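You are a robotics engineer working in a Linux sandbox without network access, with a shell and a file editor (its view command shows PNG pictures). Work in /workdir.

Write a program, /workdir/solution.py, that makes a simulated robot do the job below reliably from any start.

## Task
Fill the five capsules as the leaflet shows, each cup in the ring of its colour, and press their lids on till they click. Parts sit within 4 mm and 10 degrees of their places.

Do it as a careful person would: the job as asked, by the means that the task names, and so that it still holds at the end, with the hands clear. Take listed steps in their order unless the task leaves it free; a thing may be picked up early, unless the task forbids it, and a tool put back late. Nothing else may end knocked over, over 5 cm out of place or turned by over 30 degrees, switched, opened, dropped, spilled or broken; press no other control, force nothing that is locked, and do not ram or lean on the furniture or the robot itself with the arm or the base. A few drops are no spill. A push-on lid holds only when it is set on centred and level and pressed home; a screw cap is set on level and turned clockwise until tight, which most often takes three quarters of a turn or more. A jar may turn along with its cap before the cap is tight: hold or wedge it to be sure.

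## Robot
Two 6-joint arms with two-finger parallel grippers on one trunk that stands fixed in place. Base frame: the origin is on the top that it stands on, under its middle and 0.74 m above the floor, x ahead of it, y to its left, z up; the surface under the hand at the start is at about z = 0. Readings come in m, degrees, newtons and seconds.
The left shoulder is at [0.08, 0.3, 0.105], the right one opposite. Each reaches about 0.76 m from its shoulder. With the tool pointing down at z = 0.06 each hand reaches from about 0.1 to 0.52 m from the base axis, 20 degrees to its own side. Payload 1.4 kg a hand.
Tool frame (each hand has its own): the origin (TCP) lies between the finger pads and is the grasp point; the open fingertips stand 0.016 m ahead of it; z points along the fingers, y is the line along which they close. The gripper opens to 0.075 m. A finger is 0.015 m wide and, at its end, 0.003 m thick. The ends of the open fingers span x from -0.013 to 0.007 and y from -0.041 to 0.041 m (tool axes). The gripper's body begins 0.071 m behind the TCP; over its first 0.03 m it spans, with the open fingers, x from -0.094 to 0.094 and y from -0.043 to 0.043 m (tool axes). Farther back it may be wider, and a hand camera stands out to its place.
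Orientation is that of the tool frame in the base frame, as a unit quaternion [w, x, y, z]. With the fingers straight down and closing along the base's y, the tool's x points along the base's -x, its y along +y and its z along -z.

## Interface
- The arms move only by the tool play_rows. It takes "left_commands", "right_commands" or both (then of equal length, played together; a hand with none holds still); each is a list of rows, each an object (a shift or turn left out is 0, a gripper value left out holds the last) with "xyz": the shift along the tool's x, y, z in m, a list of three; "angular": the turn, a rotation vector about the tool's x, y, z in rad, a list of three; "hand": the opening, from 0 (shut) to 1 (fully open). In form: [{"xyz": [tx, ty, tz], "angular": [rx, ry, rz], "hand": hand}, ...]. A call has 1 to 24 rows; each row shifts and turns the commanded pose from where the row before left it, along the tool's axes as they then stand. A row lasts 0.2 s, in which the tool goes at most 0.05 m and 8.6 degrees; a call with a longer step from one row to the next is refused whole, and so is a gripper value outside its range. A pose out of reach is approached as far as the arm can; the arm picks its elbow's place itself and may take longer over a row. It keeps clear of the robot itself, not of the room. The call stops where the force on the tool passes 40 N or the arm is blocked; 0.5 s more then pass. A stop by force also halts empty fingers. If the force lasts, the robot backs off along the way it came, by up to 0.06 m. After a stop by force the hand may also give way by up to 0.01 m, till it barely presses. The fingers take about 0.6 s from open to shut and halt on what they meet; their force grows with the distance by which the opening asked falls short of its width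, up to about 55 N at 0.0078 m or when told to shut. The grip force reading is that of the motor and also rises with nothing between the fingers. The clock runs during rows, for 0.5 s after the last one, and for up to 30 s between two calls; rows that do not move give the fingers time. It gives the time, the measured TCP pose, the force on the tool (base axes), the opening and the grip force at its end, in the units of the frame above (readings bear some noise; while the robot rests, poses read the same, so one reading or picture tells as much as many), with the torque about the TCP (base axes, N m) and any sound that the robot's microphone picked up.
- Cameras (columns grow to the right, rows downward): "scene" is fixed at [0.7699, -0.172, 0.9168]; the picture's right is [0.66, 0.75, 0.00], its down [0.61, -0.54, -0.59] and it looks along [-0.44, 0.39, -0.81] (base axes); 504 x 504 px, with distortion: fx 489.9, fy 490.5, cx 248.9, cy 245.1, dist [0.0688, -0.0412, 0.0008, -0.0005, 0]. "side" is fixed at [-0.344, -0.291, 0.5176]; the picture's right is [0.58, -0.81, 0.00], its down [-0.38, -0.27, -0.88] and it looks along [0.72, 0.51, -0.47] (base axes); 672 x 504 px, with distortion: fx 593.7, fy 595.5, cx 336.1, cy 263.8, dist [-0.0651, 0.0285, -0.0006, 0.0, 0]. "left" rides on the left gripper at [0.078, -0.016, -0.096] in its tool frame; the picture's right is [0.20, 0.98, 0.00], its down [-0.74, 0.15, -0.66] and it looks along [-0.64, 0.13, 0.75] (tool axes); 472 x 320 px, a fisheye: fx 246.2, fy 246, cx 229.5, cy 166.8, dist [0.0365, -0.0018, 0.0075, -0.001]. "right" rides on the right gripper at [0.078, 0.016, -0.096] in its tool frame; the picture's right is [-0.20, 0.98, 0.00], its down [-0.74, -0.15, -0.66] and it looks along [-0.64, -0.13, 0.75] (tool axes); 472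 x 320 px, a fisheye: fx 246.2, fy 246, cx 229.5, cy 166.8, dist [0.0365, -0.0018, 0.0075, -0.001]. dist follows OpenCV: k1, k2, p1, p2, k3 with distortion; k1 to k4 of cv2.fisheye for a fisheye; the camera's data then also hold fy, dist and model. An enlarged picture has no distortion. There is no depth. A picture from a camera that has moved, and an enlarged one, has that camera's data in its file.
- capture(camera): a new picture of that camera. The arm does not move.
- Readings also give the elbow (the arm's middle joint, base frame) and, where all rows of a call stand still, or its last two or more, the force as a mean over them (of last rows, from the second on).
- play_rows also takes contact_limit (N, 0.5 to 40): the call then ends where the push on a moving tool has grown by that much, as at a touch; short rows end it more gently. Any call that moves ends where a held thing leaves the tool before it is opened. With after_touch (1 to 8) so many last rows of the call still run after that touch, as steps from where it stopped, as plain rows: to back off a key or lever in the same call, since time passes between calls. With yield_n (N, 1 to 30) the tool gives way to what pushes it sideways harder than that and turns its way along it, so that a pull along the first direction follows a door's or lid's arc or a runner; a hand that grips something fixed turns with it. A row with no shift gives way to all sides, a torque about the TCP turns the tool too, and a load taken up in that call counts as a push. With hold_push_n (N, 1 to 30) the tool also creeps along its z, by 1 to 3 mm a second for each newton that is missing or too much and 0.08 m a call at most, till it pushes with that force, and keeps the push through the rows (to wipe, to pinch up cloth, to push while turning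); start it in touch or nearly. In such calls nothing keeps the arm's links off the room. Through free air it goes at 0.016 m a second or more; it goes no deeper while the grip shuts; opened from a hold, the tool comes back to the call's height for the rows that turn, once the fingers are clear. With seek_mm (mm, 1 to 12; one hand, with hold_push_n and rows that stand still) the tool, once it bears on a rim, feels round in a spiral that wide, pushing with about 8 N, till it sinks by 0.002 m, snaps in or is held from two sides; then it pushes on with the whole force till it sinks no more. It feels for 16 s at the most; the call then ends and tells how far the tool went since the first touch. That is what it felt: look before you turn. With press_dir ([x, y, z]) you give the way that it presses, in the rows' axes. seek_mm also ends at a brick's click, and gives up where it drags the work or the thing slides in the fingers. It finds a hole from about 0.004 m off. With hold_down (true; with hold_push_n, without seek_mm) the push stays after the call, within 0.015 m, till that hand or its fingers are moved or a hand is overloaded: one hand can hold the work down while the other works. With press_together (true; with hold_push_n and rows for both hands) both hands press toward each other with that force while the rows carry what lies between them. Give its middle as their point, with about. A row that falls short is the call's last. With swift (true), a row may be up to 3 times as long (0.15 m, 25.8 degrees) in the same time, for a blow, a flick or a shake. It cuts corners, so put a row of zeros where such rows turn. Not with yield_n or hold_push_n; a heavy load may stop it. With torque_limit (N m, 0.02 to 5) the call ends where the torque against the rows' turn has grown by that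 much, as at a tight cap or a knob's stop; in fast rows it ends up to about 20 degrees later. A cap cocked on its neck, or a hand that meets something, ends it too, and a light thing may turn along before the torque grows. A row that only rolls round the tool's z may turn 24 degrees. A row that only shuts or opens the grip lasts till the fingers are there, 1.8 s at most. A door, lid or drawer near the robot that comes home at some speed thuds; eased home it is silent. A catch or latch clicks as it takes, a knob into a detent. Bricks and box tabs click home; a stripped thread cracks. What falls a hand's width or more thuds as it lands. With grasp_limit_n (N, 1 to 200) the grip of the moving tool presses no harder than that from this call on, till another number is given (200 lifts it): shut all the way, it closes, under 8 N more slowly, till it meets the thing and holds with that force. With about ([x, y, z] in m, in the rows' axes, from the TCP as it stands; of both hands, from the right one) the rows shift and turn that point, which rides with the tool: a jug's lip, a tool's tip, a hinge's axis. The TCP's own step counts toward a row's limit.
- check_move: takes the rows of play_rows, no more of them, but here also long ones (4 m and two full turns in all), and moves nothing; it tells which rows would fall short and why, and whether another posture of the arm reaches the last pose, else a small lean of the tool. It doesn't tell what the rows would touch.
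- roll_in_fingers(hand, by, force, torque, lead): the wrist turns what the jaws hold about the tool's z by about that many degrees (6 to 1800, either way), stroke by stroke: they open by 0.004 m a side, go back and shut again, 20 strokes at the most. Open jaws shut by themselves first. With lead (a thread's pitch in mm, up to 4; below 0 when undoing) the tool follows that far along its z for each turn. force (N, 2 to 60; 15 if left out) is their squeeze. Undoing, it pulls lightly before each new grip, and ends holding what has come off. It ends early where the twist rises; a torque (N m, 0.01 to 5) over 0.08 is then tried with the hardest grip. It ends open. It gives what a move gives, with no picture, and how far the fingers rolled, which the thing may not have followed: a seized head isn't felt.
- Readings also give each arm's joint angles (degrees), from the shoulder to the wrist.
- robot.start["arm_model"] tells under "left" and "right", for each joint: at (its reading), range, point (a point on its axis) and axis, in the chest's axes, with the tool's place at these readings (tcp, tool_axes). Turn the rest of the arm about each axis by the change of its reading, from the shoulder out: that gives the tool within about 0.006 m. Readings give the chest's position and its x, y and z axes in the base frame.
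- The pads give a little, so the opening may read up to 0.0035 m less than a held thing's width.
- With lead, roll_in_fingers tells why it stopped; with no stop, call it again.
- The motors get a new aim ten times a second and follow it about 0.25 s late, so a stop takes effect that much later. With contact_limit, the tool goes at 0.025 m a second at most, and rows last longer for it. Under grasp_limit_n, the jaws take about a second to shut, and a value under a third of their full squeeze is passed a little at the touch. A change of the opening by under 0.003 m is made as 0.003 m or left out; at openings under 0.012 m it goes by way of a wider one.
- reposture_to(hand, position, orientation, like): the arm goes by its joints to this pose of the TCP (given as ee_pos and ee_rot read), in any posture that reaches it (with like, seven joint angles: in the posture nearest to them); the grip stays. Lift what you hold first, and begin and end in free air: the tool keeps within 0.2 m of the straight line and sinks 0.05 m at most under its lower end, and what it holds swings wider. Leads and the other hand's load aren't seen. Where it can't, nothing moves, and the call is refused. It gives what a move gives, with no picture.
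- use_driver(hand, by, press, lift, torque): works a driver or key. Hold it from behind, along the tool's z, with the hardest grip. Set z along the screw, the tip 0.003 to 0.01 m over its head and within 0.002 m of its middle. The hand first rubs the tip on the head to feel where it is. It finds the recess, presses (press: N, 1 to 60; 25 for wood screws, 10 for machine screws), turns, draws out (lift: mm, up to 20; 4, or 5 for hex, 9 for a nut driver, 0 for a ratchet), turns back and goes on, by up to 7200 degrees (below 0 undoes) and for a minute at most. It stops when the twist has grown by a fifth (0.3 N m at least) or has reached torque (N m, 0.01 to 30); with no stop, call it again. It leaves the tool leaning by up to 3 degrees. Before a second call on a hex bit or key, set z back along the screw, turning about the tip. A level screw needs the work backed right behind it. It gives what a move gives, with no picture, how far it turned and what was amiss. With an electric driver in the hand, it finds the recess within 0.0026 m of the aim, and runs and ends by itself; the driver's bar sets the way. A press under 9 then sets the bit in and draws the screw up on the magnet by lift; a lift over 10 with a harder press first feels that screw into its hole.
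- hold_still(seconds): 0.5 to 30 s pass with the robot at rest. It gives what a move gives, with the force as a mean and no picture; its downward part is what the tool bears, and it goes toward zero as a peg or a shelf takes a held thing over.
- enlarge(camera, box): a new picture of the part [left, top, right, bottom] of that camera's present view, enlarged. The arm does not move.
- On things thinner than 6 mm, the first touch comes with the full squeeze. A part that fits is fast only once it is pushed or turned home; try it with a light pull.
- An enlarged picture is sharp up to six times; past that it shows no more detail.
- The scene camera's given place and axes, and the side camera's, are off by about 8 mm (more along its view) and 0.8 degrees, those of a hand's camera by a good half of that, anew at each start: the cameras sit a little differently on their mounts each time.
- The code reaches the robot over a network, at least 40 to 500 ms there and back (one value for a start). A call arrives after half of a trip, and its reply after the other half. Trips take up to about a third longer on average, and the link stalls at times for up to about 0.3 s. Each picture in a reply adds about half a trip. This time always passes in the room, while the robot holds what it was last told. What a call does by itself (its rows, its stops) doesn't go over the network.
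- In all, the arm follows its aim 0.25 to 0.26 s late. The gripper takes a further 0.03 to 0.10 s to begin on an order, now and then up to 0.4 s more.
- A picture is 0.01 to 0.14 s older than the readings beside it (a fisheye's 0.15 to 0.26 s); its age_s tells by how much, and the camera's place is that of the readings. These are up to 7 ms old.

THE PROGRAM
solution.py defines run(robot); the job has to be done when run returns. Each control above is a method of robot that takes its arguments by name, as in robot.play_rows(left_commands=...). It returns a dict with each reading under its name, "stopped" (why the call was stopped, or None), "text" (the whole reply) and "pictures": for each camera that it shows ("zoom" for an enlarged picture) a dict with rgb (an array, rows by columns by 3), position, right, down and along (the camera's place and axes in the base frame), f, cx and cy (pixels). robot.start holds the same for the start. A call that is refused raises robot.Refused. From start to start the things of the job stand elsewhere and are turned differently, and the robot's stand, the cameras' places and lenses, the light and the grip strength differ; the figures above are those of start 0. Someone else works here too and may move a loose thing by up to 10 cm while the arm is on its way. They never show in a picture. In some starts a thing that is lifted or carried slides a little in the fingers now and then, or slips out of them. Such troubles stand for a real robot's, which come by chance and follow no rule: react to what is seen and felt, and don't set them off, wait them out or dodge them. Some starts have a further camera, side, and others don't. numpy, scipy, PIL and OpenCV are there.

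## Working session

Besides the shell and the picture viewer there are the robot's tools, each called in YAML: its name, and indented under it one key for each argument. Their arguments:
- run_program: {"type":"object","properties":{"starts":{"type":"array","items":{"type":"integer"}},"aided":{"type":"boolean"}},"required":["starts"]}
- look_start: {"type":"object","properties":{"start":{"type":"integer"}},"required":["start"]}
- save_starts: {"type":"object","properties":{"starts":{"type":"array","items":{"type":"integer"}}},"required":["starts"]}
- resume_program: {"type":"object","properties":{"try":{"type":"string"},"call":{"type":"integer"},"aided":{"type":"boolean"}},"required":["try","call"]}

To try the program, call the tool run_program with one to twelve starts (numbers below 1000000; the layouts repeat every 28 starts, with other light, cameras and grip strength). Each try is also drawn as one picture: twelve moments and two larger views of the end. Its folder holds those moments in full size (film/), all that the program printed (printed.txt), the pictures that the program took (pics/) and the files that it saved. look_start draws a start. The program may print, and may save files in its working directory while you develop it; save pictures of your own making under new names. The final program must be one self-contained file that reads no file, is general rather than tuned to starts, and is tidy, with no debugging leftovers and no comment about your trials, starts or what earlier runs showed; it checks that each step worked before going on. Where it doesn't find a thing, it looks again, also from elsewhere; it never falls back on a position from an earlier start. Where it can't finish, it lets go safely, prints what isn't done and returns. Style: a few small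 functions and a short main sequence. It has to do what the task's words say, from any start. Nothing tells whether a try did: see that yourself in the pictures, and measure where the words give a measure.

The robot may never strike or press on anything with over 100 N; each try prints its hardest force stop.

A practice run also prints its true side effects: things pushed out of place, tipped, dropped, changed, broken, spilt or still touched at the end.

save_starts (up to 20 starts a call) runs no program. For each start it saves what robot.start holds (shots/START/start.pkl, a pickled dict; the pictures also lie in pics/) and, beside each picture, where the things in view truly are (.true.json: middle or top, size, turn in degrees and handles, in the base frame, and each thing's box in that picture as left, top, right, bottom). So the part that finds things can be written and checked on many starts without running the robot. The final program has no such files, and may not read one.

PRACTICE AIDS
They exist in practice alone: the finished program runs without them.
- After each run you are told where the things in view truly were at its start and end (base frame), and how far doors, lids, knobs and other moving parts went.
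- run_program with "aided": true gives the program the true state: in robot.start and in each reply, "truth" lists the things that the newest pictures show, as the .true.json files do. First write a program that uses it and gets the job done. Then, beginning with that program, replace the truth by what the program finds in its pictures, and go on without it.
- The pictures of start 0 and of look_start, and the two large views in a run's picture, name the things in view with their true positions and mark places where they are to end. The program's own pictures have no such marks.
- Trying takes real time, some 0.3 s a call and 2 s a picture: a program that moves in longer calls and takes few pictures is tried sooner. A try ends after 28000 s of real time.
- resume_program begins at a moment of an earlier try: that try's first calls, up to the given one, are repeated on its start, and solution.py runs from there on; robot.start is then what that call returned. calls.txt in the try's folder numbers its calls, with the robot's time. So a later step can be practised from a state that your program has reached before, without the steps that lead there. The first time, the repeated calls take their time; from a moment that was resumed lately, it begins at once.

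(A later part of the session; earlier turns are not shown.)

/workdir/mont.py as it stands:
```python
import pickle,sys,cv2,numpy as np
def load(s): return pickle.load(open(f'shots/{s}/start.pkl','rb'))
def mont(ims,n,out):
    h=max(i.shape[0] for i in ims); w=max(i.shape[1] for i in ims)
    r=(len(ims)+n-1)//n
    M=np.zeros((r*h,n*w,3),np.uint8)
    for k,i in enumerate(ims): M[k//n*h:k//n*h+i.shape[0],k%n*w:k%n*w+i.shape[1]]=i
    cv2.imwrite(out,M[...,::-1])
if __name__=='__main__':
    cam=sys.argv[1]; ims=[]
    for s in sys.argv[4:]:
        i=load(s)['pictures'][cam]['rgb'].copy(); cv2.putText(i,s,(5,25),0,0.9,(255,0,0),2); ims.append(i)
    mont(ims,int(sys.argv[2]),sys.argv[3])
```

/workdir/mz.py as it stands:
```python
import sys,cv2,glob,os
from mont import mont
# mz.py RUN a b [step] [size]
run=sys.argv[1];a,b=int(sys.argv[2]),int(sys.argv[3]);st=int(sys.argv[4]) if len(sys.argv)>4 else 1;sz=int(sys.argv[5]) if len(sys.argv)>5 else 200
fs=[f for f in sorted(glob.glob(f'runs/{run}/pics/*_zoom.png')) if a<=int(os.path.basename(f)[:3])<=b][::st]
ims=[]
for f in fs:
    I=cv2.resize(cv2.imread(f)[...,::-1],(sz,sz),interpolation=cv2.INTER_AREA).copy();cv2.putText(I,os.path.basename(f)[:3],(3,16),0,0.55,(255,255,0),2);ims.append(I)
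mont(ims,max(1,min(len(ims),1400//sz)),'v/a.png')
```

run_program:
  starts: [67,68,69,70,72,73,74,75,77,78,79,80]

```text
start 67: the program ran to its end; ended at 904 s after 618 calls; force stops 0; side effects: none; picture: runs/048_start67/film.png
truly, at the start (base frame, m): capsule holder middle [0.368, 0.141, 0.024], turned -135.0 degrees; green capsule cup middle [0.54, 0.367, 0.021], turned -135.0 degrees; toy duck middle [0.549, 0.269, 0.017], turned -135.0 degrees; pink capsule cup middle [0.637, 0.357, 0.021], turned -135.0 degrees; toy die middle [0.284, 0.004, 0.015], turned -135.0 degrees; blue capsule cup middle [0.583, 0.411, 0.021], turned -135.0 degrees; toy car middle [0.506, 0.226, 0.014], turned -135.0 degrees; red capsule cup middle [0.452, 0.279, 0.021], turned -135.0 degrees; star eraser middle [0.241, -0.041, 0.014], turned -135.0 degrees; yellow capsule cup middle [0.496, 0.323, 0.021], turned -135.0 degrees; bouncy ball middle [0.593, 0.313, 0.017], turned -135.0 degrees; clear capsule lid middle [0.152, -0.128, 0.019], turned -135.0 degrees; clear capsule lid middle [0.23, 0.057, 0.019], turned -135.0 degrees; clear capsule lid middle [0.186, 0.013, 0.019], turned -135.0 degrees; clear capsule lid middle [0.142, -0.03, 0.019], turned -135.0 degrees; clear capsule lid middle [0.098, -0.074, 0.019], turned -135.0 degrees
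truly, at the end (base frame, m): capsule holder middle [0.367, 0.142, 0.024], turned -135.0 degrees; green capsule cup middle [0.437, 0.168, 0.043], turned -166.0 degrees; toy duck middle [0.438, 0.167, 0.042], turned -134.0 degrees; pink capsule cup middle [0.389, 0.119, 0.043], turned -174.0 degrees; toy die middle [0.388, 0.119, 0.04], turned -133.0 degrees; blue capsule cup middle [0.341, 0.072, 0.043], turned 168.0 degrees; toy car middle [0.342, 0.071, 0.039], turned -136.0 degrees; red capsule cup middle [0.369, 0.187, 0.043], turned -151.0 degrees; star eraser middle [0.37, 0.187, 0.039], turned -137.0 degrees; yellow capsule cup middle [0.321, 0.14, 0.043], turned -165.0 degrees; bouncy ball middle [0.32, 0.14, 0.042], turned -170.0 degrees; clear capsule lid middle [0.389, 0.119, 0.065], turned -88.0 degrees; clear capsule lid middle [0.321, 0.14, 0.065], turned -106.0 degrees; clear capsule lid middle [0.369, 0.187, 0.065], turned -65.0 degrees; clear capsule lid middle [0.341, 0.072, 0.065], turned -86.0 degrees; clear capsule lid middle [0.437, 0.168, 0.065], turned -64.0 degrees
All five capsules are filled and closed.

start 68: the program ran to its end; ended at 921 s after 605 calls; force stops 0; side effects: none; picture: runs/048_start68/film.png
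truly, at the start (base frame, m): capsule holder middle [0.368, 0.141, 0.024], turned -135.0 degrees; green capsule cup middle [0.54, 0.367, 0.021], turned -135.0 degrees; toy duck middle [0.549, 0.269, 0.017], turned -135.0 degrees; pink capsule cup middle [0.637, 0.357, 0.021], turned -135.0 degrees; toy die middle [0.284, 0.004, 0.015], turned -135.0 degrees; blue capsule cup middle [0.583, 0.411, 0.021], turned -135.0 degrees; toy car middle [0.506, 0.226, 0.014], turned -135.0 degrees; red capsule cup middle [0.452, 0.279, 0.021], turned -135.0 degrees; star eraser middle [0.241, -0.041, 0.014], turned -135.0 degrees; yellow capsule cup middle [0.496, 0.323, 0.021], turned -135.0 degrees; bouncy ball middle [0.593, 0.313, 0.017], turned -135.0 degrees; clear capsule lid middle [0.152, -0.128, 0.019], turned -135.0 degrees; clear capsule lid middle [0.23, 0.057, 0.019], turned -135.0 degrees; clear capsule lid middle [0.186, 0.013, 0.019], turned -135.0 degrees; clear capsule lid middle [0.142, -0.03, 0.019], turned -135.0 degrees; clear capsule lid middle [0.098, -0.074, 0.019], turned -135.0 degrees
truly, at the end (base frame, m): capsule holder middle [0.367, 0.142, 0.024], turned -135.0 degrees; green capsule cup middle [0.437, 0.168, 0.043], turned -162.0 degrees; toy duck middle [0.436, 0.168, 0.042], turned -133.0 degrees; pink capsule cup middle [0.388, 0.119, 0.043], turned -166.0 degrees; toy die middle [0.386, 0.121, 0.04], turned -133.0 degrees; blue capsule cup middle [0.341, 0.071, 0.043], turned 171.0 degrees; toy car middle [0.341, 0.071, 0.039], turned -135.0 degrees; red capsule cup middle [0.369, 0.188, 0.043], turned -153.0 degrees; star eraser middle [0.37, 0.187, 0.039], turned -135.0 degrees; yellow capsule cup middle [0.321, 0.14, 0.043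], turned -167.0 degrees; bouncy ball middle [0.32, 0.14, 0.042], turned -168.0 degrees; clear capsule lid middle [0.388, 0.119, 0.065], turned -91.0 degrees; clear capsule lid middle [0.321, 0.14, 0.065], turned -107.0 degrees; clear capsule lid middle [0.369, 0.188, 0.065], turned -65.0 degrees; clear capsule lid middle [0.341, 0.071, 0.065], turned -83.0 degrees; clear capsule lid middle [0.437, 0.168, 0.065], turned -64.0 degrees
All five capsules are filled and closed.

start 69: the program ran to its end; ended at 969 s after 615 calls; force stops 0; side effects: none; picture: runs/048_start69/film.png
truly, at the start (base frame, m): capsule holder middle [0.368, 0.141, 0.024], turned -135.0 degrees; green capsule cup middle [0.54, 0.367, 0.021], turned -135.0 degrees; toy duck middle [0.549, 0.269, 0.017], turned -135.0 degrees; pink capsule cup middle [0.637, 0.357, 0.021], turned -135.0 degrees; toy die middle [0.284, 0.004, 0.015], turned -135.0 degrees; blue capsule cup middle [0.583, 0.411, 0.021], turned -135.0 degrees; toy car middle [0.506, 0.226, 0.014], turned -135.0 degrees; red capsule cup middle [0.452, 0.279, 0.021], turned -135.0 degrees; star eraser middle [0.241, -0.041, 0.014], turned -135.0 degrees; yellow capsule cup middle [0.496, 0.323, 0.021], turned -135.0 degrees; bouncy ball middle [0.593, 0.313, 0.017], turned -135.0 degrees; clear capsule lid middle [0.152, -0.128, 0.019], turned -135.0 degrees; clear capsule lid middle [0.23, 0.057, 0.019], turned -135.0 degrees; clear capsule lid middle [0.186, 0.013, 0.019], turned -135.0 degrees; clear capsule lid middle [0.142, -0.03, 0.019], turned -135.0 degrees; clear capsule lid middle [0.098, -0.074, 0.019], turned -135.0 degrees
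truly, at the end (base frame, m): capsule holder middle [0.367, 0.142, 0.024], turned -135.0 degrees; green capsule cup middle [0.437, 0.168, 0.043], turned -164.0 degrees; toy duck middle [0.437, 0.167, 0.042], turned -135.0 degrees; pink capsule cup middle [0.389, 0.12, 0.043], turned -167.0 degrees; toy die middle [0.388, 0.119, 0.04], turned -137.0 degrees; blue capsule cup middle [0.341, 0.072, 0.043], turned 168.0 degrees; toy car middle [0.341, 0.071, 0.039], turned -135.0 degrees; red capsule cup middle [0.37, 0.187, 0.043], turned -155.0 degrees; star eraser middle [0.37, 0.187, 0.039], turned -135.0 degrees; yellow capsule cup middle [0.322, 0.141, 0.043], turned -165.0 degrees; bouncy ball middle [0.321, 0.141, 0.042], turned -169.0 degrees; clear capsule lid middle [0.389, 0.12, 0.065], turned -91.0 degrees; clear capsule lid middle [0.322, 0.141, 0.065], turned -106.0 degrees; clear capsule lid middle [0.37, 0.187, 0.065], turned -65.0 degrees; clear capsule lid middle [0.341, 0.072, 0.065], turned -84.0 degrees; clear capsule lid middle [0.437, 0.168, 0.065], turned -65.0 degrees
set_cup, yellow: a part has moved
All five capsules are filled and closed.

start 70: the program ran to its end; ended at 1154 s after 602 calls; force stops 0; side effects: none; picture: runs/048_start70/film.png
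truly, at the start (base frame, m): capsule holder middle [0.368, 0.141, 0.024], turned -135.0 degrees; green capsule cup middle [0.54, 0.367, 0.021], turned -135.0 degrees; toy duck middle [0.549, 0.269, 0.017], turned -135.0 degrees; pink capsule cup middle [0.637, 0.357, 0.021], turned -135.0 degrees; toy die middle [0.284, 0.004, 0.015], turned -135.0 degrees; blue capsule cup middle [0.583, 0.411, 0.021], turned -135.0 degrees; toy car middle [0.506, 0.226, 0.014], turned -135.0 degrees; red capsule cup middle [0.452, 0.279, 0.021], turned -135.0 degrees; star eraser middle [0.241, -0.041, 0.014], turned -135.0 degrees; yellow capsule cup middle [0.496, 0.323, 0.021], turned -135.0 degrees; bouncy ball middle [0.593, 0.313, 0.017], turned -135.0 degrees; clear capsule lid middle [0.152, -0.128, 0.019], turned -135.0 degrees; clear capsule lid middle [0.23, 0.057, 0.019], turned -135.0 degrees; clear capsule lid middle [0.186, 0.013, 0.019], turned -135.0 degrees; clear capsule lid middle [0.142, -0.03, 0.019], turned -135.0 degrees; clear capsule lid middle [0.098, -0.074, 0.019], turned -135.0 degrees
truly, at the end (base frame, m): capsule holder middle [0.367, 0.142, 0.024], turned -135.0 degrees; green capsule cup middle [0.437, 0.168, 0.043], turned -154.0 degrees; toy duck middle [0.437, 0.167, 0.042], turned -134.0 degrees; pink capsule cup middle [0.388, 0.119, 0.043], turned -168.0 degrees; toy die middle [0.387, 0.119, 0.04], turned -140.0 degrees; blue capsule cup middle [0.341, 0.073, 0.043], turned 164.0 degrees; toy car middle [0.342, 0.071, 0.039], turned -133.0 degrees; red capsule cup middle [0.368, 0.187, 0.043], turned -164.0 degrees; star eraser middle [0.369, 0.187, 0.039], turned -134.0 degrees; yellow capsule cup middle [0.321, 0.14, 0.043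], turned -166.0 degrees; bouncy ball middle [0.32, 0.139, 0.042], turned -170.0 degrees; clear capsule lid middle [0.388, 0.119, 0.065], turned -90.0 degrees; clear capsule lid middle [0.321, 0.14, 0.065], turned -107.0 degrees; clear capsule lid middle [0.368, 0.187, 0.065], turned -93.0 degrees; clear capsule lid middle [0.341, 0.073, 0.065], turned -85.0 degrees; clear capsule lid middle [0.437, 0.168, 0.065], turned -67.0 degrees
close_capsule, red: a part has moved
All five capsules are filled and closed.

start 72: the program ran to its end; ended at 1004 s after 602 calls; force stops 0; side effects: none; picture: runs/048_start72/film.png
truly, at the start (base frame, m): capsule holder middle [0.368, 0.141, 0.024], turned -135.0 degrees; green capsule cup middle [0.54, 0.367, 0.021], turned -135.0 degrees; toy duck middle [0.549, 0.269, 0.017], turned -135.0 degrees; pink capsule cup middle [0.637, 0.357, 0.021], turned -135.0 degrees; toy die middle [0.284, 0.004, 0.015], turned -135.0 degrees; blue capsule cup middle [0.583, 0.411, 0.021], turned -135.0 degrees; toy car middle [0.506, 0.226, 0.014], turned -135.0 degrees; red capsule cup middle [0.452, 0.279, 0.021], turned -135.0 degrees; star eraser middle [0.241, -0.041, 0.014], turned -135.0 degrees; yellow capsule cup middle [0.496, 0.323, 0.021], turned -135.0 degrees; bouncy ball middle [0.593, 0.313, 0.017], turned -135.0 degrees; clear capsule lid middle [0.152, -0.128, 0.019], turned -135.0 degrees; clear capsule lid middle [0.23, 0.057, 0.019], turned -135.0 degrees; clear capsule lid middle [0.186, 0.013, 0.019], turned -135.0 degrees; clear capsule lid middle [0.142, -0.03, 0.019], turned -135.0 degrees; clear capsule lid middle [0.098, -0.074, 0.019], turned -135.0 degrees
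truly, at the end (base frame, m): capsule holder middle [0.367, 0.142, 0.024], turned -135.0 degrees; green capsule cup middle [0.437, 0.168, 0.043], turned -156.0 degrees; toy duck middle [0.438, 0.166, 0.042], turned -134.0 degrees; pink capsule cup middle [0.389, 0.119, 0.043], turned -163.0 degrees; toy die middle [0.388, 0.119, 0.04], turned -135.0 degrees; blue capsule cup middle [0.341, 0.071, 0.043], turned 175.0 degrees; toy car middle [0.342, 0.071, 0.039], turned -134.0 degrees; red capsule cup middle [0.369, 0.187, 0.043], turned -167.0 degrees; star eraser middle [0.37, 0.185, 0.039], turned -135.0 degrees; yellow capsule cup middle [0.321, 0.139, 0.043], turned -167.0 degrees; bouncy ball middle [0.321, 0.14, 0.042], turned -159.0 degrees; clear capsule lid middle [0.389, 0.119, 0.065], turned -86.0 degrees; clear capsule lid middle [0.321, 0.139, 0.065], turned -117.0 degrees; clear capsule lid middle [0.369, 0.187, 0.065], turned -55.0 degrees; clear capsule lid middle [0.341, 0.071, 0.065], turned -80.0 degrees; clear capsule lid middle [0.437, 0.168, 0.065], turned -61.0 degrees
All five capsules are filled and closed.

start 73: the program ran to its end; ended at 1121 s after 602 calls; force stops 0; side effects: none; picture: runs/048_start73/film.png
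truly, at the start (base frame, m): capsule holder middle [0.368, 0.141, 0.024], turned -135.0 degrees; green capsule cup middle [0.54, 0.367, 0.021], turned -135.0 degrees; toy duck middle [0.549, 0.269, 0.017], turned -135.0 degrees; pink capsule cup middle [0.637, 0.357, 0.021], turned -135.0 degrees; toy die middle [0.284, 0.004, 0.015], turned -135.0 degrees; blue capsule cup middle [0.583, 0.411, 0.021], turned -135.0 degrees; toy car middle [0.506, 0.226, 0.014], turned -135.0 degrees; red capsule cup middle [0.452, 0.279, 0.021], turned -135.0 degrees; star eraser middle [0.241, -0.041, 0.014], turned -135.0 degrees; yellow capsule cup middle [0.496, 0.323, 0.021], turned -135.0 degrees; bouncy ball middle [0.593, 0.313, 0.017], turned -135.0 degrees; clear capsule lid middle [0.152, -0.128, 0.019], turned -135.0 degrees; clear capsule lid middle [0.23, 0.057, 0.019], turned -135.0 degrees; clear capsule lid middle [0.186, 0.013, 0.019], turned -135.0 degrees; clear capsule lid middle [0.142, -0.03, 0.019], turned -135.0 degrees; clear capsule lid middle [0.098, -0.074, 0.019], turned -135.0 degrees
truly, at the end (base frame, m): capsule holder middle [0.367, 0.142, 0.024], turned -135.0 degrees; green capsule cup middle [0.437, 0.168, 0.043], turned -165.0 degrees; toy duck middle [0.437, 0.167, 0.042], turned -136.0 degrees; pink capsule cup middle [0.388, 0.119, 0.043], turned -165.0 degrees; toy die middle [0.388, 0.12, 0.04], turned -135.0 degrees; blue capsule cup middle [0.341, 0.072, 0.043], turned 170.0 degrees; toy car middle [0.341, 0.071, 0.039], turned -134.0 degrees; red capsule cup middle [0.369, 0.188, 0.043], turned -165.0 degrees; star eraser middle [0.371, 0.188, 0.039], turned -135.0 degrees; yellow capsule cup middle [0.322, 0.14, 0.043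], turned -176.0 degrees; bouncy ball middle [0.321, 0.14, 0.042], turned -167.0 degrees; clear capsule lid middle [0.388, 0.119, 0.065], turned -90.0 degrees; clear capsule lid middle [0.322, 0.14, 0.065], turned -109.0 degrees; clear capsule lid middle [0.369, 0.188, 0.065], turned -67.0 degrees; clear capsule lid middle [0.341, 0.072, 0.065], turned -87.0 degrees; clear capsule lid middle [0.437, 0.168, 0.065], turned -65.0 degrees
All five capsules are filled and closed.

start 74: the program ran to its end; ended at 848 s after 560 calls; force stops 0; side effects: none; picture: runs/048_start74/film.png
truly, at the start (base frame, m): capsule holder middle [0.368, 0.141, 0.024], turned -135.0 degrees; green capsule cup middle [0.54, 0.367, 0.021], turned -135.0 degrees; toy duck middle [0.549, 0.269, 0.017], turned -135.0 degrees; pink capsule cup middle [0.637, 0.357, 0.021], turned -135.0 degrees; toy die middle [0.284, 0.004, 0.015], turned -135.0 degrees; blue capsule cup middle [0.583, 0.411, 0.021], turned -135.0 degrees; toy car middle [0.506, 0.226, 0.014], turned -135.0 degrees; red capsule cup middle [0.452, 0.279, 0.021], turned -135.0 degrees; star eraser middle [0.241, -0.041, 0.014], turned -135.0 degrees; yellow capsule cup middle [0.496, 0.323, 0.021], turned -135.0 degrees; bouncy ball middle [0.593, 0.313, 0.017], turned -135.0 degrees; clear capsule lid middle [0.152, -0.128, 0.019], turned -135.0 degrees; clear capsule lid middle [0.23, 0.057, 0.019], turned -135.0 degrees; clear capsule lid middle [0.186, 0.013, 0.019], turned -135.0 degrees; clear capsule lid middle [0.142, -0.03, 0.019], turned -135.0 degrees; clear capsule lid middle [0.098, -0.074, 0.019], turned -135.0 degrees
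truly, at the end (base frame, m): capsule holder middle [0.367, 0.142, 0.024], turned -135.0 degrees; green capsule cup middle [0.437, 0.167, 0.043], turned -158.0 degrees; toy duck middle [0.437, 0.167, 0.042], turned -135.0 degrees; pink capsule cup middle [0.389, 0.119, 0.043], turned -165.0 degrees; toy die middle [0.388, 0.12, 0.04], turned -136.0 degrees; blue capsule cup middle [0.342, 0.072, 0.043], turned 172.0 degrees; toy car middle [0.342, 0.071, 0.039], turned -133.0 degrees; red capsule cup middle [0.37, 0.187, 0.043], turned -154.0 degrees; star eraser middle [0.37, 0.186, 0.039], turned -136.0 degrees; yellow capsule cup middle [0.322, 0.14, 0.043], turned -172.0 degrees; bouncy ball middle [0.322, 0.14, 0.042], turned -165.0 degrees; clear capsule lid middle [0.389, 0.119, 0.065], turned -89.0 degrees; clear capsule lid middle [0.322, 0.14, 0.065], turned -111.0 degrees; clear capsule lid middle [0.37, 0.187, 0.065], turned -64.0 degrees; clear capsule lid middle [0.342, 0.072, 0.065], turned -84.0 degrees; clear capsule lid middle [0.437, 0.167, 0.065], turned -67.0 degrees
All five capsules are filled and closed.

start 75: the program ran to its end; ended at 902 s after 597 calls; force stops 0; side effects: none; picture: runs/048_start75/film.png
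truly, at the start (base frame, m): capsule holder middle [0.368, 0.141, 0.024], turned -135.0 degrees; green capsule cup middle [0.54, 0.367, 0.021], turned -135.0 degrees; toy duck middle [0.549, 0.269, 0.017], turned -135.0 degrees; pink capsule cup middle [0.637, 0.357, 0.021], turned -135.0 degrees; toy die middle [0.284, 0.004, 0.015], turned -135.0 degrees; blue capsule cup middle [0.583, 0.411, 0.021], turned -135.0 degrees; toy car middle [0.506, 0.226, 0.014], turned -135.0 degrees; red capsule cup middle [0.452, 0.279, 0.021], turned -135.0 degrees; star eraser middle [0.241, -0.041, 0.014], turned -135.0 degrees; yellow capsule cup middle [0.496, 0.323, 0.021], turned -135.0 degrees; bouncy ball middle [0.593, 0.313, 0.017], turned -135.0 degrees; clear capsule lid middle [0.152, -0.128, 0.019], turned -135.0 degrees; clear capsule lid middle [0.23, 0.057, 0.019], turned -135.0 degrees; clear capsule lid middle [0.186, 0.013, 0.019], turned -135.0 degrees; clear capsule lid middle [0.142, -0.03, 0.019], turned -135.0 degrees; clear capsule lid middle [0.098, -0.074, 0.019], turned -135.0 degrees
truly, at the end (base frame, m): capsule holder middle [0.367, 0.142, 0.024], turned -135.0 degrees; green capsule cup middle [0.437, 0.168, 0.043], turned -157.0 degrees; toy duck middle [0.438, 0.167, 0.042], turned -135.0 degrees; pink capsule cup middle [0.389, 0.12, 0.043], turned -165.0 degrees; toy die middle [0.388, 0.121, 0.04], turned -134.0 degrees; blue capsule cup middle [0.341, 0.072, 0.043], turned 168.0 degrees; toy car middle [0.341, 0.072, 0.039], turned -136.0 degrees; red capsule cup middle [0.369, 0.187, 0.043], turned -159.0 degrees; star eraser middle [0.369, 0.187, 0.039], turned -135.0 degrees; yellow capsule cup middle [0.321, 0.14, 0.043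], turned -168.0 degrees; bouncy ball middle [0.32, 0.141, 0.042], turned -171.0 degrees; clear capsule lid middle [0.389, 0.12, 0.065], turned -92.0 degrees; clear capsule lid middle [0.321, 0.14, 0.065], turned -108.0 degrees; clear capsule lid middle [0.369, 0.187, 0.065], turned -68.0 degrees; clear capsule lid middle [0.341, 0.072, 0.065], turned -86.0 degrees; clear capsule lid middle [0.437, 0.168, 0.065], turned -67.0 degrees
All five capsules are filled and closed.

start 77: the program ran to its end; ended at 1119 s after 603 calls; force stops 0; side effects: none; picture: runs/048_start77/film.png
truly, at the start (base frame, m): capsule holder middle [0.368, 0.141, 0.024], turned -135.0 degrees; green capsule cup middle [0.54, 0.367, 0.021], turned -135.0 degrees; toy duck middle [0.549, 0.269, 0.017], turned -135.0 degrees; pink capsule cup middle [0.637, 0.357, 0.021], turned -135.0 degrees; toy die middle [0.284, 0.004, 0.015], turned -135.0 degrees; blue capsule cup middle [0.583, 0.411, 0.021], turned -135.0 degrees; toy car middle [0.506, 0.226, 0.014], turned -135.0 degrees; red capsule cup middle [0.452, 0.279, 0.021], turned -135.0 degrees; star eraser middle [0.241, -0.041, 0.014], turned -135.0 degrees; yellow capsule cup middle [0.496, 0.323, 0.021], turned -135.0 degrees; bouncy ball middle [0.593, 0.313, 0.017], turned -135.0 degrees; clear capsule lid middle [0.152, -0.128, 0.019], turned -135.0 degrees; clear capsule lid middle [0.23, 0.057, 0.019], turned -135.0 degrees; clear capsule lid middle [0.186, 0.013, 0.019], turned -135.0 degrees; clear capsule lid middle [0.142, -0.03, 0.019], turned -135.0 degrees; clear capsule lid middle [0.098, -0.074, 0.019], turned -135.0 degrees
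truly, at the end (base frame, m): capsule holder middle [0.367, 0.142, 0.024], turned -135.0 degrees; green capsule cup middle [0.437, 0.168, 0.043], turned -157.0 degrees; toy duck middle [0.437, 0.167, 0.042], turned -135.0 degrees; pink capsule cup middle [0.388, 0.12, 0.043], turned -165.0 degrees; toy die middle [0.387, 0.12, 0.04], turned -135.0 degrees; blue capsule cup middle [0.341, 0.072, 0.043], turned 168.0 degrees; toy car middle [0.341, 0.071, 0.039], turned -134.0 degrees; red capsule cup middle [0.369, 0.187, 0.043], turned -160.0 degrees; star eraser middle [0.37, 0.186, 0.039], turned -136.0 degrees; yellow capsule cup middle [0.321, 0.139, 0.043], turned -170.0 degrees; bouncy ball middle [0.322, 0.138, 0.043], turned -167.0 degrees; clear capsule lid middle [0.388, 0.12, 0.065], turned -87.0 degrees; clear capsule lid middle [0.321, 0.139, 0.065], turned -108.0 degrees; clear capsule lid middle [0.369, 0.187, 0.065], turned -67.0 degrees; clear capsule lid middle [0.341, 0.072, 0.065], turned -85.0 degrees; clear capsule lid middle [0.437, 0.168, 0.065], turned -66.0 degrees
put_toy, yellow: a part has moved
All five capsules are filled and closed.

start 78: the program ran to its end; ended at 955 s after 566 calls; force stops 0; side effects: none; picture: runs/048_start78/film.png
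truly, at the start (base frame, m): capsule holder middle [0.368, 0.141, 0.024], turned -135.0 degrees; green capsule cup middle [0.54, 0.367, 0.021], turned -135.0 degrees; toy duck middle [0.549, 0.269, 0.017], turned -135.0 degrees; pink capsule cup middle [0.637, 0.357, 0.021], turned -135.0 degrees; toy die middle [0.284, 0.004, 0.015], turned -135.0 degrees; blue capsule cup middle [0.583, 0.411, 0.021], turned -135.0 degrees; toy car middle [0.506, 0.226, 0.014], turned -135.0 degrees; red capsule cup middle [0.452, 0.279, 0.021], turned -135.0 degrees; star eraser middle [0.241, -0.041, 0.014], turned -135.0 degrees; yellow capsule cup middle [0.496, 0.323, 0.021], turned -135.0 degrees; bouncy ball middle [0.593, 0.313, 0.017], turned -135.0 degrees; clear capsule lid middle [0.152, -0.128, 0.019], turned -135.0 degrees; clear capsule lid middle [0.23, 0.057, 0.019], turned -135.0 degrees; clear capsule lid middle [0.186, 0.013, 0.019], turned -135.0 degrees; clear capsule lid middle [0.142, -0.03, 0.019], turned -135.0 degrees; clear capsule lid middle [0.098, -0.074, 0.019], turned -135.0 degrees
truly, at the end (base frame, m): capsule holder middle [0.367, 0.141, 0.024], turned -135.0 degrees; green capsule cup middle [0.437, 0.167, 0.043], turned -156.0 degrees; toy duck middle [0.438, 0.167, 0.042], turned -135.0 degrees; pink capsule cup middle [0.389, 0.12, 0.043], turned -166.0 degrees; toy die middle [0.387, 0.123, 0.04], turned -134.0 degrees; blue capsule cup middle [0.341, 0.071, 0.043], turned 171.0 degrees; toy car middle [0.341, 0.071, 0.039], turned -136.0 degrees; red capsule cup middle [0.369, 0.186, 0.043], turned -162.0 degrees; star eraser middle [0.369, 0.187, 0.039], turned -137.0 degrees; yellow capsule cup middle [0.321, 0.139, 0.043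], turned -167.0 degrees; bouncy ball middle [0.32, 0.139, 0.042], turned -171.0 degrees; clear capsule lid middle [0.389, 0.12, 0.065], turned -99.0 degrees; clear capsule lid middle [0.321, 0.139, 0.065], turned -108.0 degrees; clear capsule lid middle [0.369, 0.186, 0.065], turned -68.0 degrees; clear capsule lid middle [0.341, 0.071, 0.065], turned -84.0 degrees; clear capsule lid middle [0.437, 0.167, 0.065], turned -68.0 degrees
All five capsules are filled and closed.

start 79: the program ran to its end; ended at 899 s after 625 calls; force stops 0; side effects: none; picture: runs/048_start79/film.png
truly, at the start (base frame, m): capsule holder middle [0.368, 0.141, 0.024], turned -135.0 degrees; green capsule cup middle [0.54, 0.367, 0.021], turned -135.0 degrees; toy duck middle [0.549, 0.269, 0.017], turned -135.0 degrees; pink capsule cup middle [0.637, 0.357, 0.021], turned -135.0 degrees; toy die middle [0.284, 0.004, 0.015], turned -135.0 degrees; blue capsule cup middle [0.583, 0.411, 0.021], turned -135.0 degrees; toy car middle [0.506, 0.226, 0.014], turned -135.0 degrees; red capsule cup middle [0.452, 0.279, 0.021], turned -135.0 degrees; star eraser middle [0.241, -0.041, 0.014], turned -135.0 degrees; yellow capsule cup middle [0.496, 0.323, 0.021], turned -135.0 degrees; bouncy ball middle [0.593, 0.313, 0.017], turned -135.0 degrees; clear capsule lid middle [0.152, -0.128, 0.019], turned -135.0 degrees; clear capsule lid middle [0.23, 0.057, 0.019], turned -135.0 degrees; clear capsule lid middle [0.186, 0.013, 0.019], turned -135.0 degrees; clear capsule lid middle [0.142, -0.03, 0.019], turned -135.0 degrees; clear capsule lid middle [0.098, -0.074, 0.019], turned -135.0 degrees
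truly, at the end (base frame, m): capsule holder middle [0.367, 0.142, 0.024], turned -135.0 degrees; green capsule cup middle [0.436, 0.168, 0.043], turned -168.0 degrees; toy duck middle [0.437, 0.168, 0.042], turned -133.0 degrees; pink capsule cup middle [0.389, 0.119, 0.043], turned -170.0 degrees; toy die middle [0.386, 0.12, 0.04], turned -139.0 degrees; blue capsule cup middle [0.341, 0.072, 0.043], turned 178.0 degrees; toy car middle [0.341, 0.074, 0.039], turned -130.0 degrees; red capsule cup middle [0.368, 0.187, 0.043], turned -166.0 degrees; star eraser middle [0.369, 0.187, 0.039], turned -135.0 degrees; yellow capsule cup middle [0.32, 0.139, 0.043], turned -167.0 degrees; bouncy ball middle [0.321, 0.139, 0.042], turned -169.0 degrees; clear capsule lid middle [0.389, 0.119, 0.065], turned -89.0 degrees; clear capsule lid middle [0.32, 0.139, 0.065], turned -113.0 degrees; clear capsule lid middle [0.368, 0.187, 0.065], turned -66.0 degrees; clear capsule lid middle [0.341, 0.072, 0.065], turned -85.0 degrees; clear capsule lid middle [0.436, 0.168, 0.065], turned -66.0 degrees
All five capsules are filled and closed.

start 80: the program ran to its end; ended at 1073 s after 590 calls; force stops 0; side effects: none; picture: runs/048_start80/film.png
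truly, at the start (base frame, m): capsule holder middle [0.368, 0.141, 0.024], turned -135.0 degrees; green capsule cup middle [0.54, 0.367, 0.021], turned -135.0 degrees; toy duck middle [0.549, 0.269, 0.017], turned -135.0 degrees; pink capsule cup middle [0.637, 0.357, 0.021], turned -135.0 degrees; toy die middle [0.284, 0.004, 0.015], turned -135.0 degrees; blue capsule cup middle [0.583, 0.411, 0.021], turned -135.0 degrees; toy car middle [0.506, 0.226, 0.014], turned -135.0 degrees; red capsule cup middle [0.452, 0.279, 0.021], turned -135.0 degrees; star eraser middle [0.241, -0.041, 0.014], turned -135.0 degrees; yellow capsule cup middle [0.496, 0.323, 0.021], turned -135.0 degrees; bouncy ball middle [0.593, 0.313, 0.017], turned -135.0 degrees; clear capsule lid middle [0.152, -0.128, 0.019], turned -135.0 degrees; clear capsule lid middle [0.23, 0.057, 0.019], turned -135.0 degrees; clear capsule lid middle [0.186, 0.013, 0.019], turned -135.0 degrees; clear capsule lid middle [0.142, -0.03, 0.019], turned -135.0 degrees; clear capsule lid middle [0.098, -0.074, 0.019], turned -135.0 degrees
truly, at the end (base frame, m): capsule holder middle [0.367, 0.142, 0.024], turned -135.0 degrees; green capsule cup middle [0.437, 0.167, 0.043], turned -157.0 degrees; toy duck middle [0.437, 0.166, 0.042], turned -136.0 degrees; pink capsule cup middle [0.389, 0.12, 0.043], turned -166.0 degrees; toy die middle [0.387, 0.12, 0.04], turned -135.0 degrees; blue capsule cup middle [0.341, 0.071, 0.043], turned 171.0 degrees; toy car middle [0.341, 0.072, 0.039], turned -134.0 degrees; red capsule cup middle [0.369, 0.187, 0.043], turned -155.0 degrees; star eraser middle [0.37, 0.186, 0.039], turned -135.0 degrees; yellow capsule cup middle [0.321, 0.14, 0.043],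 turned -165.0 degrees; bouncy ball middle [0.32, 0.14, 0.042], turned -165.0 degrees; clear capsule lid middle [0.389, 0.12, 0.065], turned -87.0 degrees; clear capsule lid middle [0.321, 0.14, 0.065], turned -106.0 degrees; clear capsule lid middle [0.369, 0.187, 0.065], turned -66.0 degrees; clear capsule lid middle [0.341, 0.071, 0.065], turned -83.0 degrees; clear capsule lid middle [0.437, 0.167, 0.065], turned -63.0 degrees
All five capsules are filled and closed.
```

View /workdir/runs/048_start78/film.png

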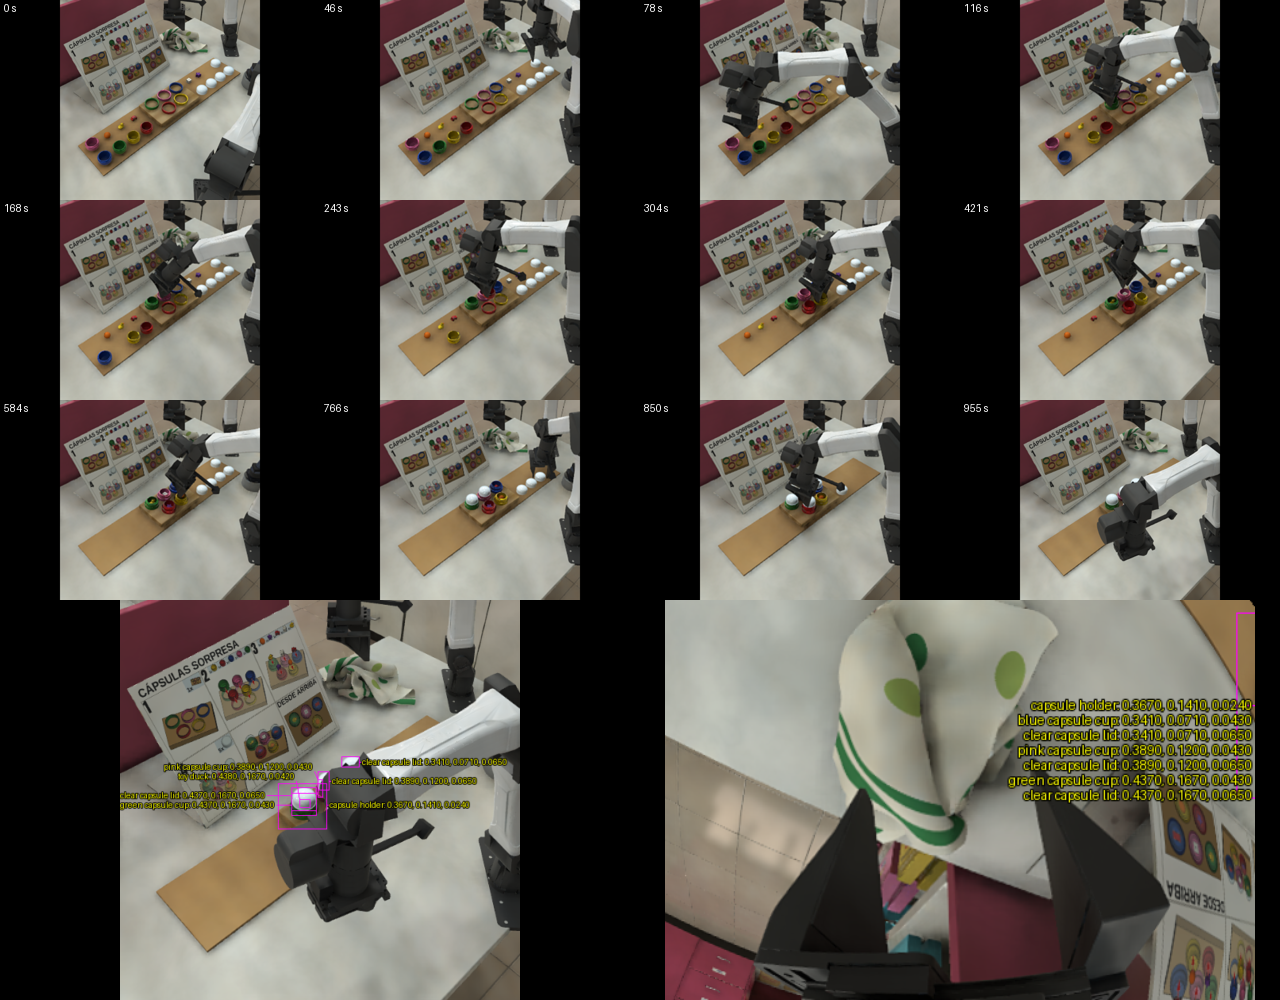

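```bash
cd /workdir && export OMP_NUM_THREADS=1; ls runs/048_start78; python ev8.py 038,039,040 2>&1 | sed -n '/^die/,/^star/p'; python mz.py 048_start78 230 420 1 170
```

```text
calls.txt
film
film.png
pics
printed.txt
solution.py
die
   038_32  op 17.6>20.6 z 65.0 drop  0.7 hold [ 4.9  0.1 28.5] tips 13.9  off x+0.0 y+0.0 | after x+1.4 y+1.4 cup moved +2 +1 +0
   038_37  op 17.6>20.6 z 55.6 drop -0.3 hold [ 5.8  0.3 28.3] tips 13.0  off x+0.0 y+0.0 | after x-1.3 y+1.5 cup moved +0 +1 +1
   038_39  op 17.7>20.5 z 60.1 drop -0.3 hold [ 4.9  0.2 28.7] tips 13.0  off x+0.0 y+0.0 | after x-0.7 y-0.7 cup moved +0 +0 +0
   038_42  op 17.7>20.5 z 63.6 drop -0.3 hold [ 5.3  0.2 28.5] tips 13.0  off x-0.7 y+0.7 | after x+0.0 y+0.0 cup moved +0 -1 +1
   038_49  op 17.6>20.6 z 65.2 drop -0.3 hold [ 6.   0.3 29.9] tips 14.5  off x+0.7 y+0.7 | after x+0.0 y+0.0 cup moved -1 +0 +0
   038_50  op 17.6>20.5 z 58.3 drop -0.3 hold [ 4.7  0.2 29. ] tips 13.3  off x+0.0 y+0.0 | after x+0.7 y+0.7 cup moved +0 +0 +0
   039_28  op 17.5>20.6 z 59.4 drop -0.3 hold [ 5.6  0.1 28.6] tips 13.2  off x-0.7 y-0.7 | after x+0.7 y-0.7 cup moved +1 -2 +1
   039_29  op 17.6>20.5 z 54.7 drop  0.7 hold [ 4.7  0.3 28.3] tips 13.6  off x+0.0 y+0.0 | after x-0.7 y+0.7 cup moved +0 +0 +0
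   039_36  op 17.5>20.6 z 65.4 drop  1.7 hold [ 5.2 -0.  28.8] tips 15.2  off x-0.7 y-0.7 | after x-0.7 y-0.7 cup moved +0 +0 +0
   039_38  op 17.5>20.6 z 67.8 drop  0.7 hold [ 5.2  0.2 28.8] tips 14.2  off x+1.4 y-0.1 | after x+0.7 y-0.7 cup moved +0 +1 +0
   039_40  op 17.6>20.8 z 67.1 drop -0.3 hold [ 5.7 -0.1 29.6] tips 14.2  off x+0.7 y+0.7 | after x+0.0 y+0.0 cup moved +0 +0 +0
   039_41  op 17.5>20.6 z 59.6 drop -0.3 hold [ 6.1  0.  29. ] tips 13.7  off x+0.7 y-0.7 | after x+1.4 y+0.0 cup moved +0 +1 +0
   039_44  op 17.6>20.5 z 59.6 drop -0.3 hold [ 5.7 -0.  29. ] tips 13.6  off x+0.0 y+0.0 | after x+0.6 y+0.8 cup moved +0 +0 +1
   040_34  op 17.5>20.5 z 66.8 drop  4.7 hold [ 5.3 -0.  28.8] tips 18.3  off x+0.8 y+0.6 | after x+0.8 y+0.6 cup moved +0 +0 +0
   040_45  op 17.7>20.7 z 63.0 drop  3.7 hold [ 5.4  0.2 28.1] tips 16.6  off x+1.4 y-0.0 | after x+0.7 y+0.7 cup moved +0 +0 +0
   040_46  op 17.5>20.5 z 62.6 drop  3.7 hold [ 5.2  0.5 30.8] tips 19.1  off x+1.4 y-0.0 | after x+1.4 y-0.0 cup moved +0 +0 +0
   040_47  op 17.6>20.6 z 69.2 drop  6.7 hold [ 5.9 -0.  27.8] tips 19.5  off x+0.1 y+1.4 | after x-0.7 y+0.8 cup moved +0 +0 +0
   040_51  op 17.6>20.6 z 69.9 drop  4.7 hold [ 5.3  0.2 28.1] tips 17.6  off x+0.0 y+1.4 | after x-0.7 y+0.7 cup moved +0 +0 +0
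   040_52  op 17.8>20.6 z 62.8 drop  4.7 hold [ 5.   0.3 28. ] tips 17.4  off x+1.4 y+0.0 | after x+1.4 y+0.0 cup moved +0 +0 +0
   040_53  op 17.7>20.7 z 66.1 drop  3.7 hold [ 5.3  0.2 28.5] tips 17.0  off x+1.4 y-0.0 | after x+1.4 y-0.0 cup moved +0 +0 +0
car
   038_32  op 12.5>15.5 z 61.1 drop  1.7 hold [ 7.1  0.1 27.4] tips 14.6  off x+0.7 y+0.7 | after x+0.7 y+0.7 cup moved +0 +0 +0
   038_37  op 12.5>15.5 z 53.9 drop -0.3 hold [ 5.6  0.2 26.2] tips 10.9  off x-0.6 y+0.8 | after x+0.1 y+1.4 cup moved +0 +0 +1
   038_39  op 12.5>15.6 z 57.5 drop -0.3 hold [ 6.3  0.  26.3] tips 11.3  off x+0.0 y+0.0 | after x+0.0 y+0.0 cup moved +0 +0 +1
   038_49  op 12.4>15.6 z 61.0 drop -0.3 hold [ 7.2  0.  28.6] tips 13.7  off x+0.7 y-0.7 | after x+0.7 y-0.7 cup moved +0 +0 +1
   038_50  op 11.2>14.1 z 57.4 drop -0.3 hold [ 7.3 -0.3 28.2] tips 13.4  off x+0.0 y+0.0 | after x+0.1 y+1.4 cup moved +0 +0 +1
   039_28  op 12.6>15.6 z 58.0 drop -0.3 hold [ 6.  -0.3 27.5] tips 12.3  off x+0.7 y-0.7 | after x+0.7 y+0.7 cup moved +0 +0 +1
   039_29  op 12.6>15.5 z 57.4 drop  1.7 hold [ 5.6 -0.3 26.8] tips 13.5  off x+1.4 y+0.1 | after x+0.7 y+0.7 cup moved -1 +0 +0
   039_36  op 12.6>15.4 z 61.3 drop -0.3 hold [ 6.9 -0.1 28. ] tips 13.1  off x+0.0 y+0.0 | after x+0.0 y+0.0 cup moved +1 +0 +1
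   039_38  op 12.5>15.6 z 62.2 drop  0.7 hold [ 6.  -0.2 26.7] tips 12.5  off x+0.8 y+0.6 | after x+0.8 y+0.6 cup moved +0 +0 +0
   039_40  op 12.4>15.6 z 60.9 drop -0.3 hold [ 5.9 -0.1 26.2] tips 11.0  off x+0.0 y+0.0 | after x+0.7 y+0.7 cup moved +0 +0 +1
   039_41  op 12.6>15.4 z 56.9 drop -0.3 hold [ 6.5 -0.2 26.5] tips 11.5  off x+0.0 y+0.0 | after x+0.7 y+0.7 cup moved +0 +1 +1
   039_44  op 12.5>15.4 z 57.6 drop -0.3 hold [ 6.7  0.1 27.1] tips 12.2  off x+1.4 y+0.1 | after x+2.0 y+0.9 cup moved +0 +0 +1
   040_34  op 12.5>15.5 z 58.0 drop -0.3 hold [ 5.9  0.3 26.6] tips 11.4  off x+0.0 y+0.0 | after x+0.8 y+0.6 cup moved +0 +0 +1
   040_45  op 12.6>15.6 z 57.2 drop -0.3 hold [ 6.   0.3 27.4] tips 12.2  off x+0.0 y+0.0 | after x+0.8 y+0.7 cup moved +0 +0 +1
   040_46  op 12.5>15.5 z 57.0 drop  0.7 hold [ 6.5 -0.  26.2] tips 12.2  off x-0.7 y+0.7 | after x-0.7 y+0.7 cup moved +0 +0 +0
   040_47  op 12.5>15.5 z 61.3 drop -0.3 hold [ 7.3 -0.1 27.5] tips 12.7  off x+0.0 y+0.0 | after x+0.0 y+0.0 cup moved +0 +0 +1
   040_51  op 11.6>15.1 z 63.6 drop -0.3 hold [ 7.  -0.1 28.5] tips 13.6  off x+0.7 y-0.8 | after x+0.7 y-0.8 cup moved +0 +0 +1
   040_52  op 12.6>15.7 z 58.3 drop -0.3 hold [ 6.4  0.1 27.9] tips 12.8  off x+0.0 y+0.0 | after x+0.7 y+2.1 cup moved +0 +0 +1
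   040_53  op 11.4>14.4 z 61.2 drop -0.3 hold [ 6.5 -0.3 28.1] tips 13.0  off x+0.0 y+0.0 | after x-0.7 y+0.7 cup moved +0 +0 +1
star
```

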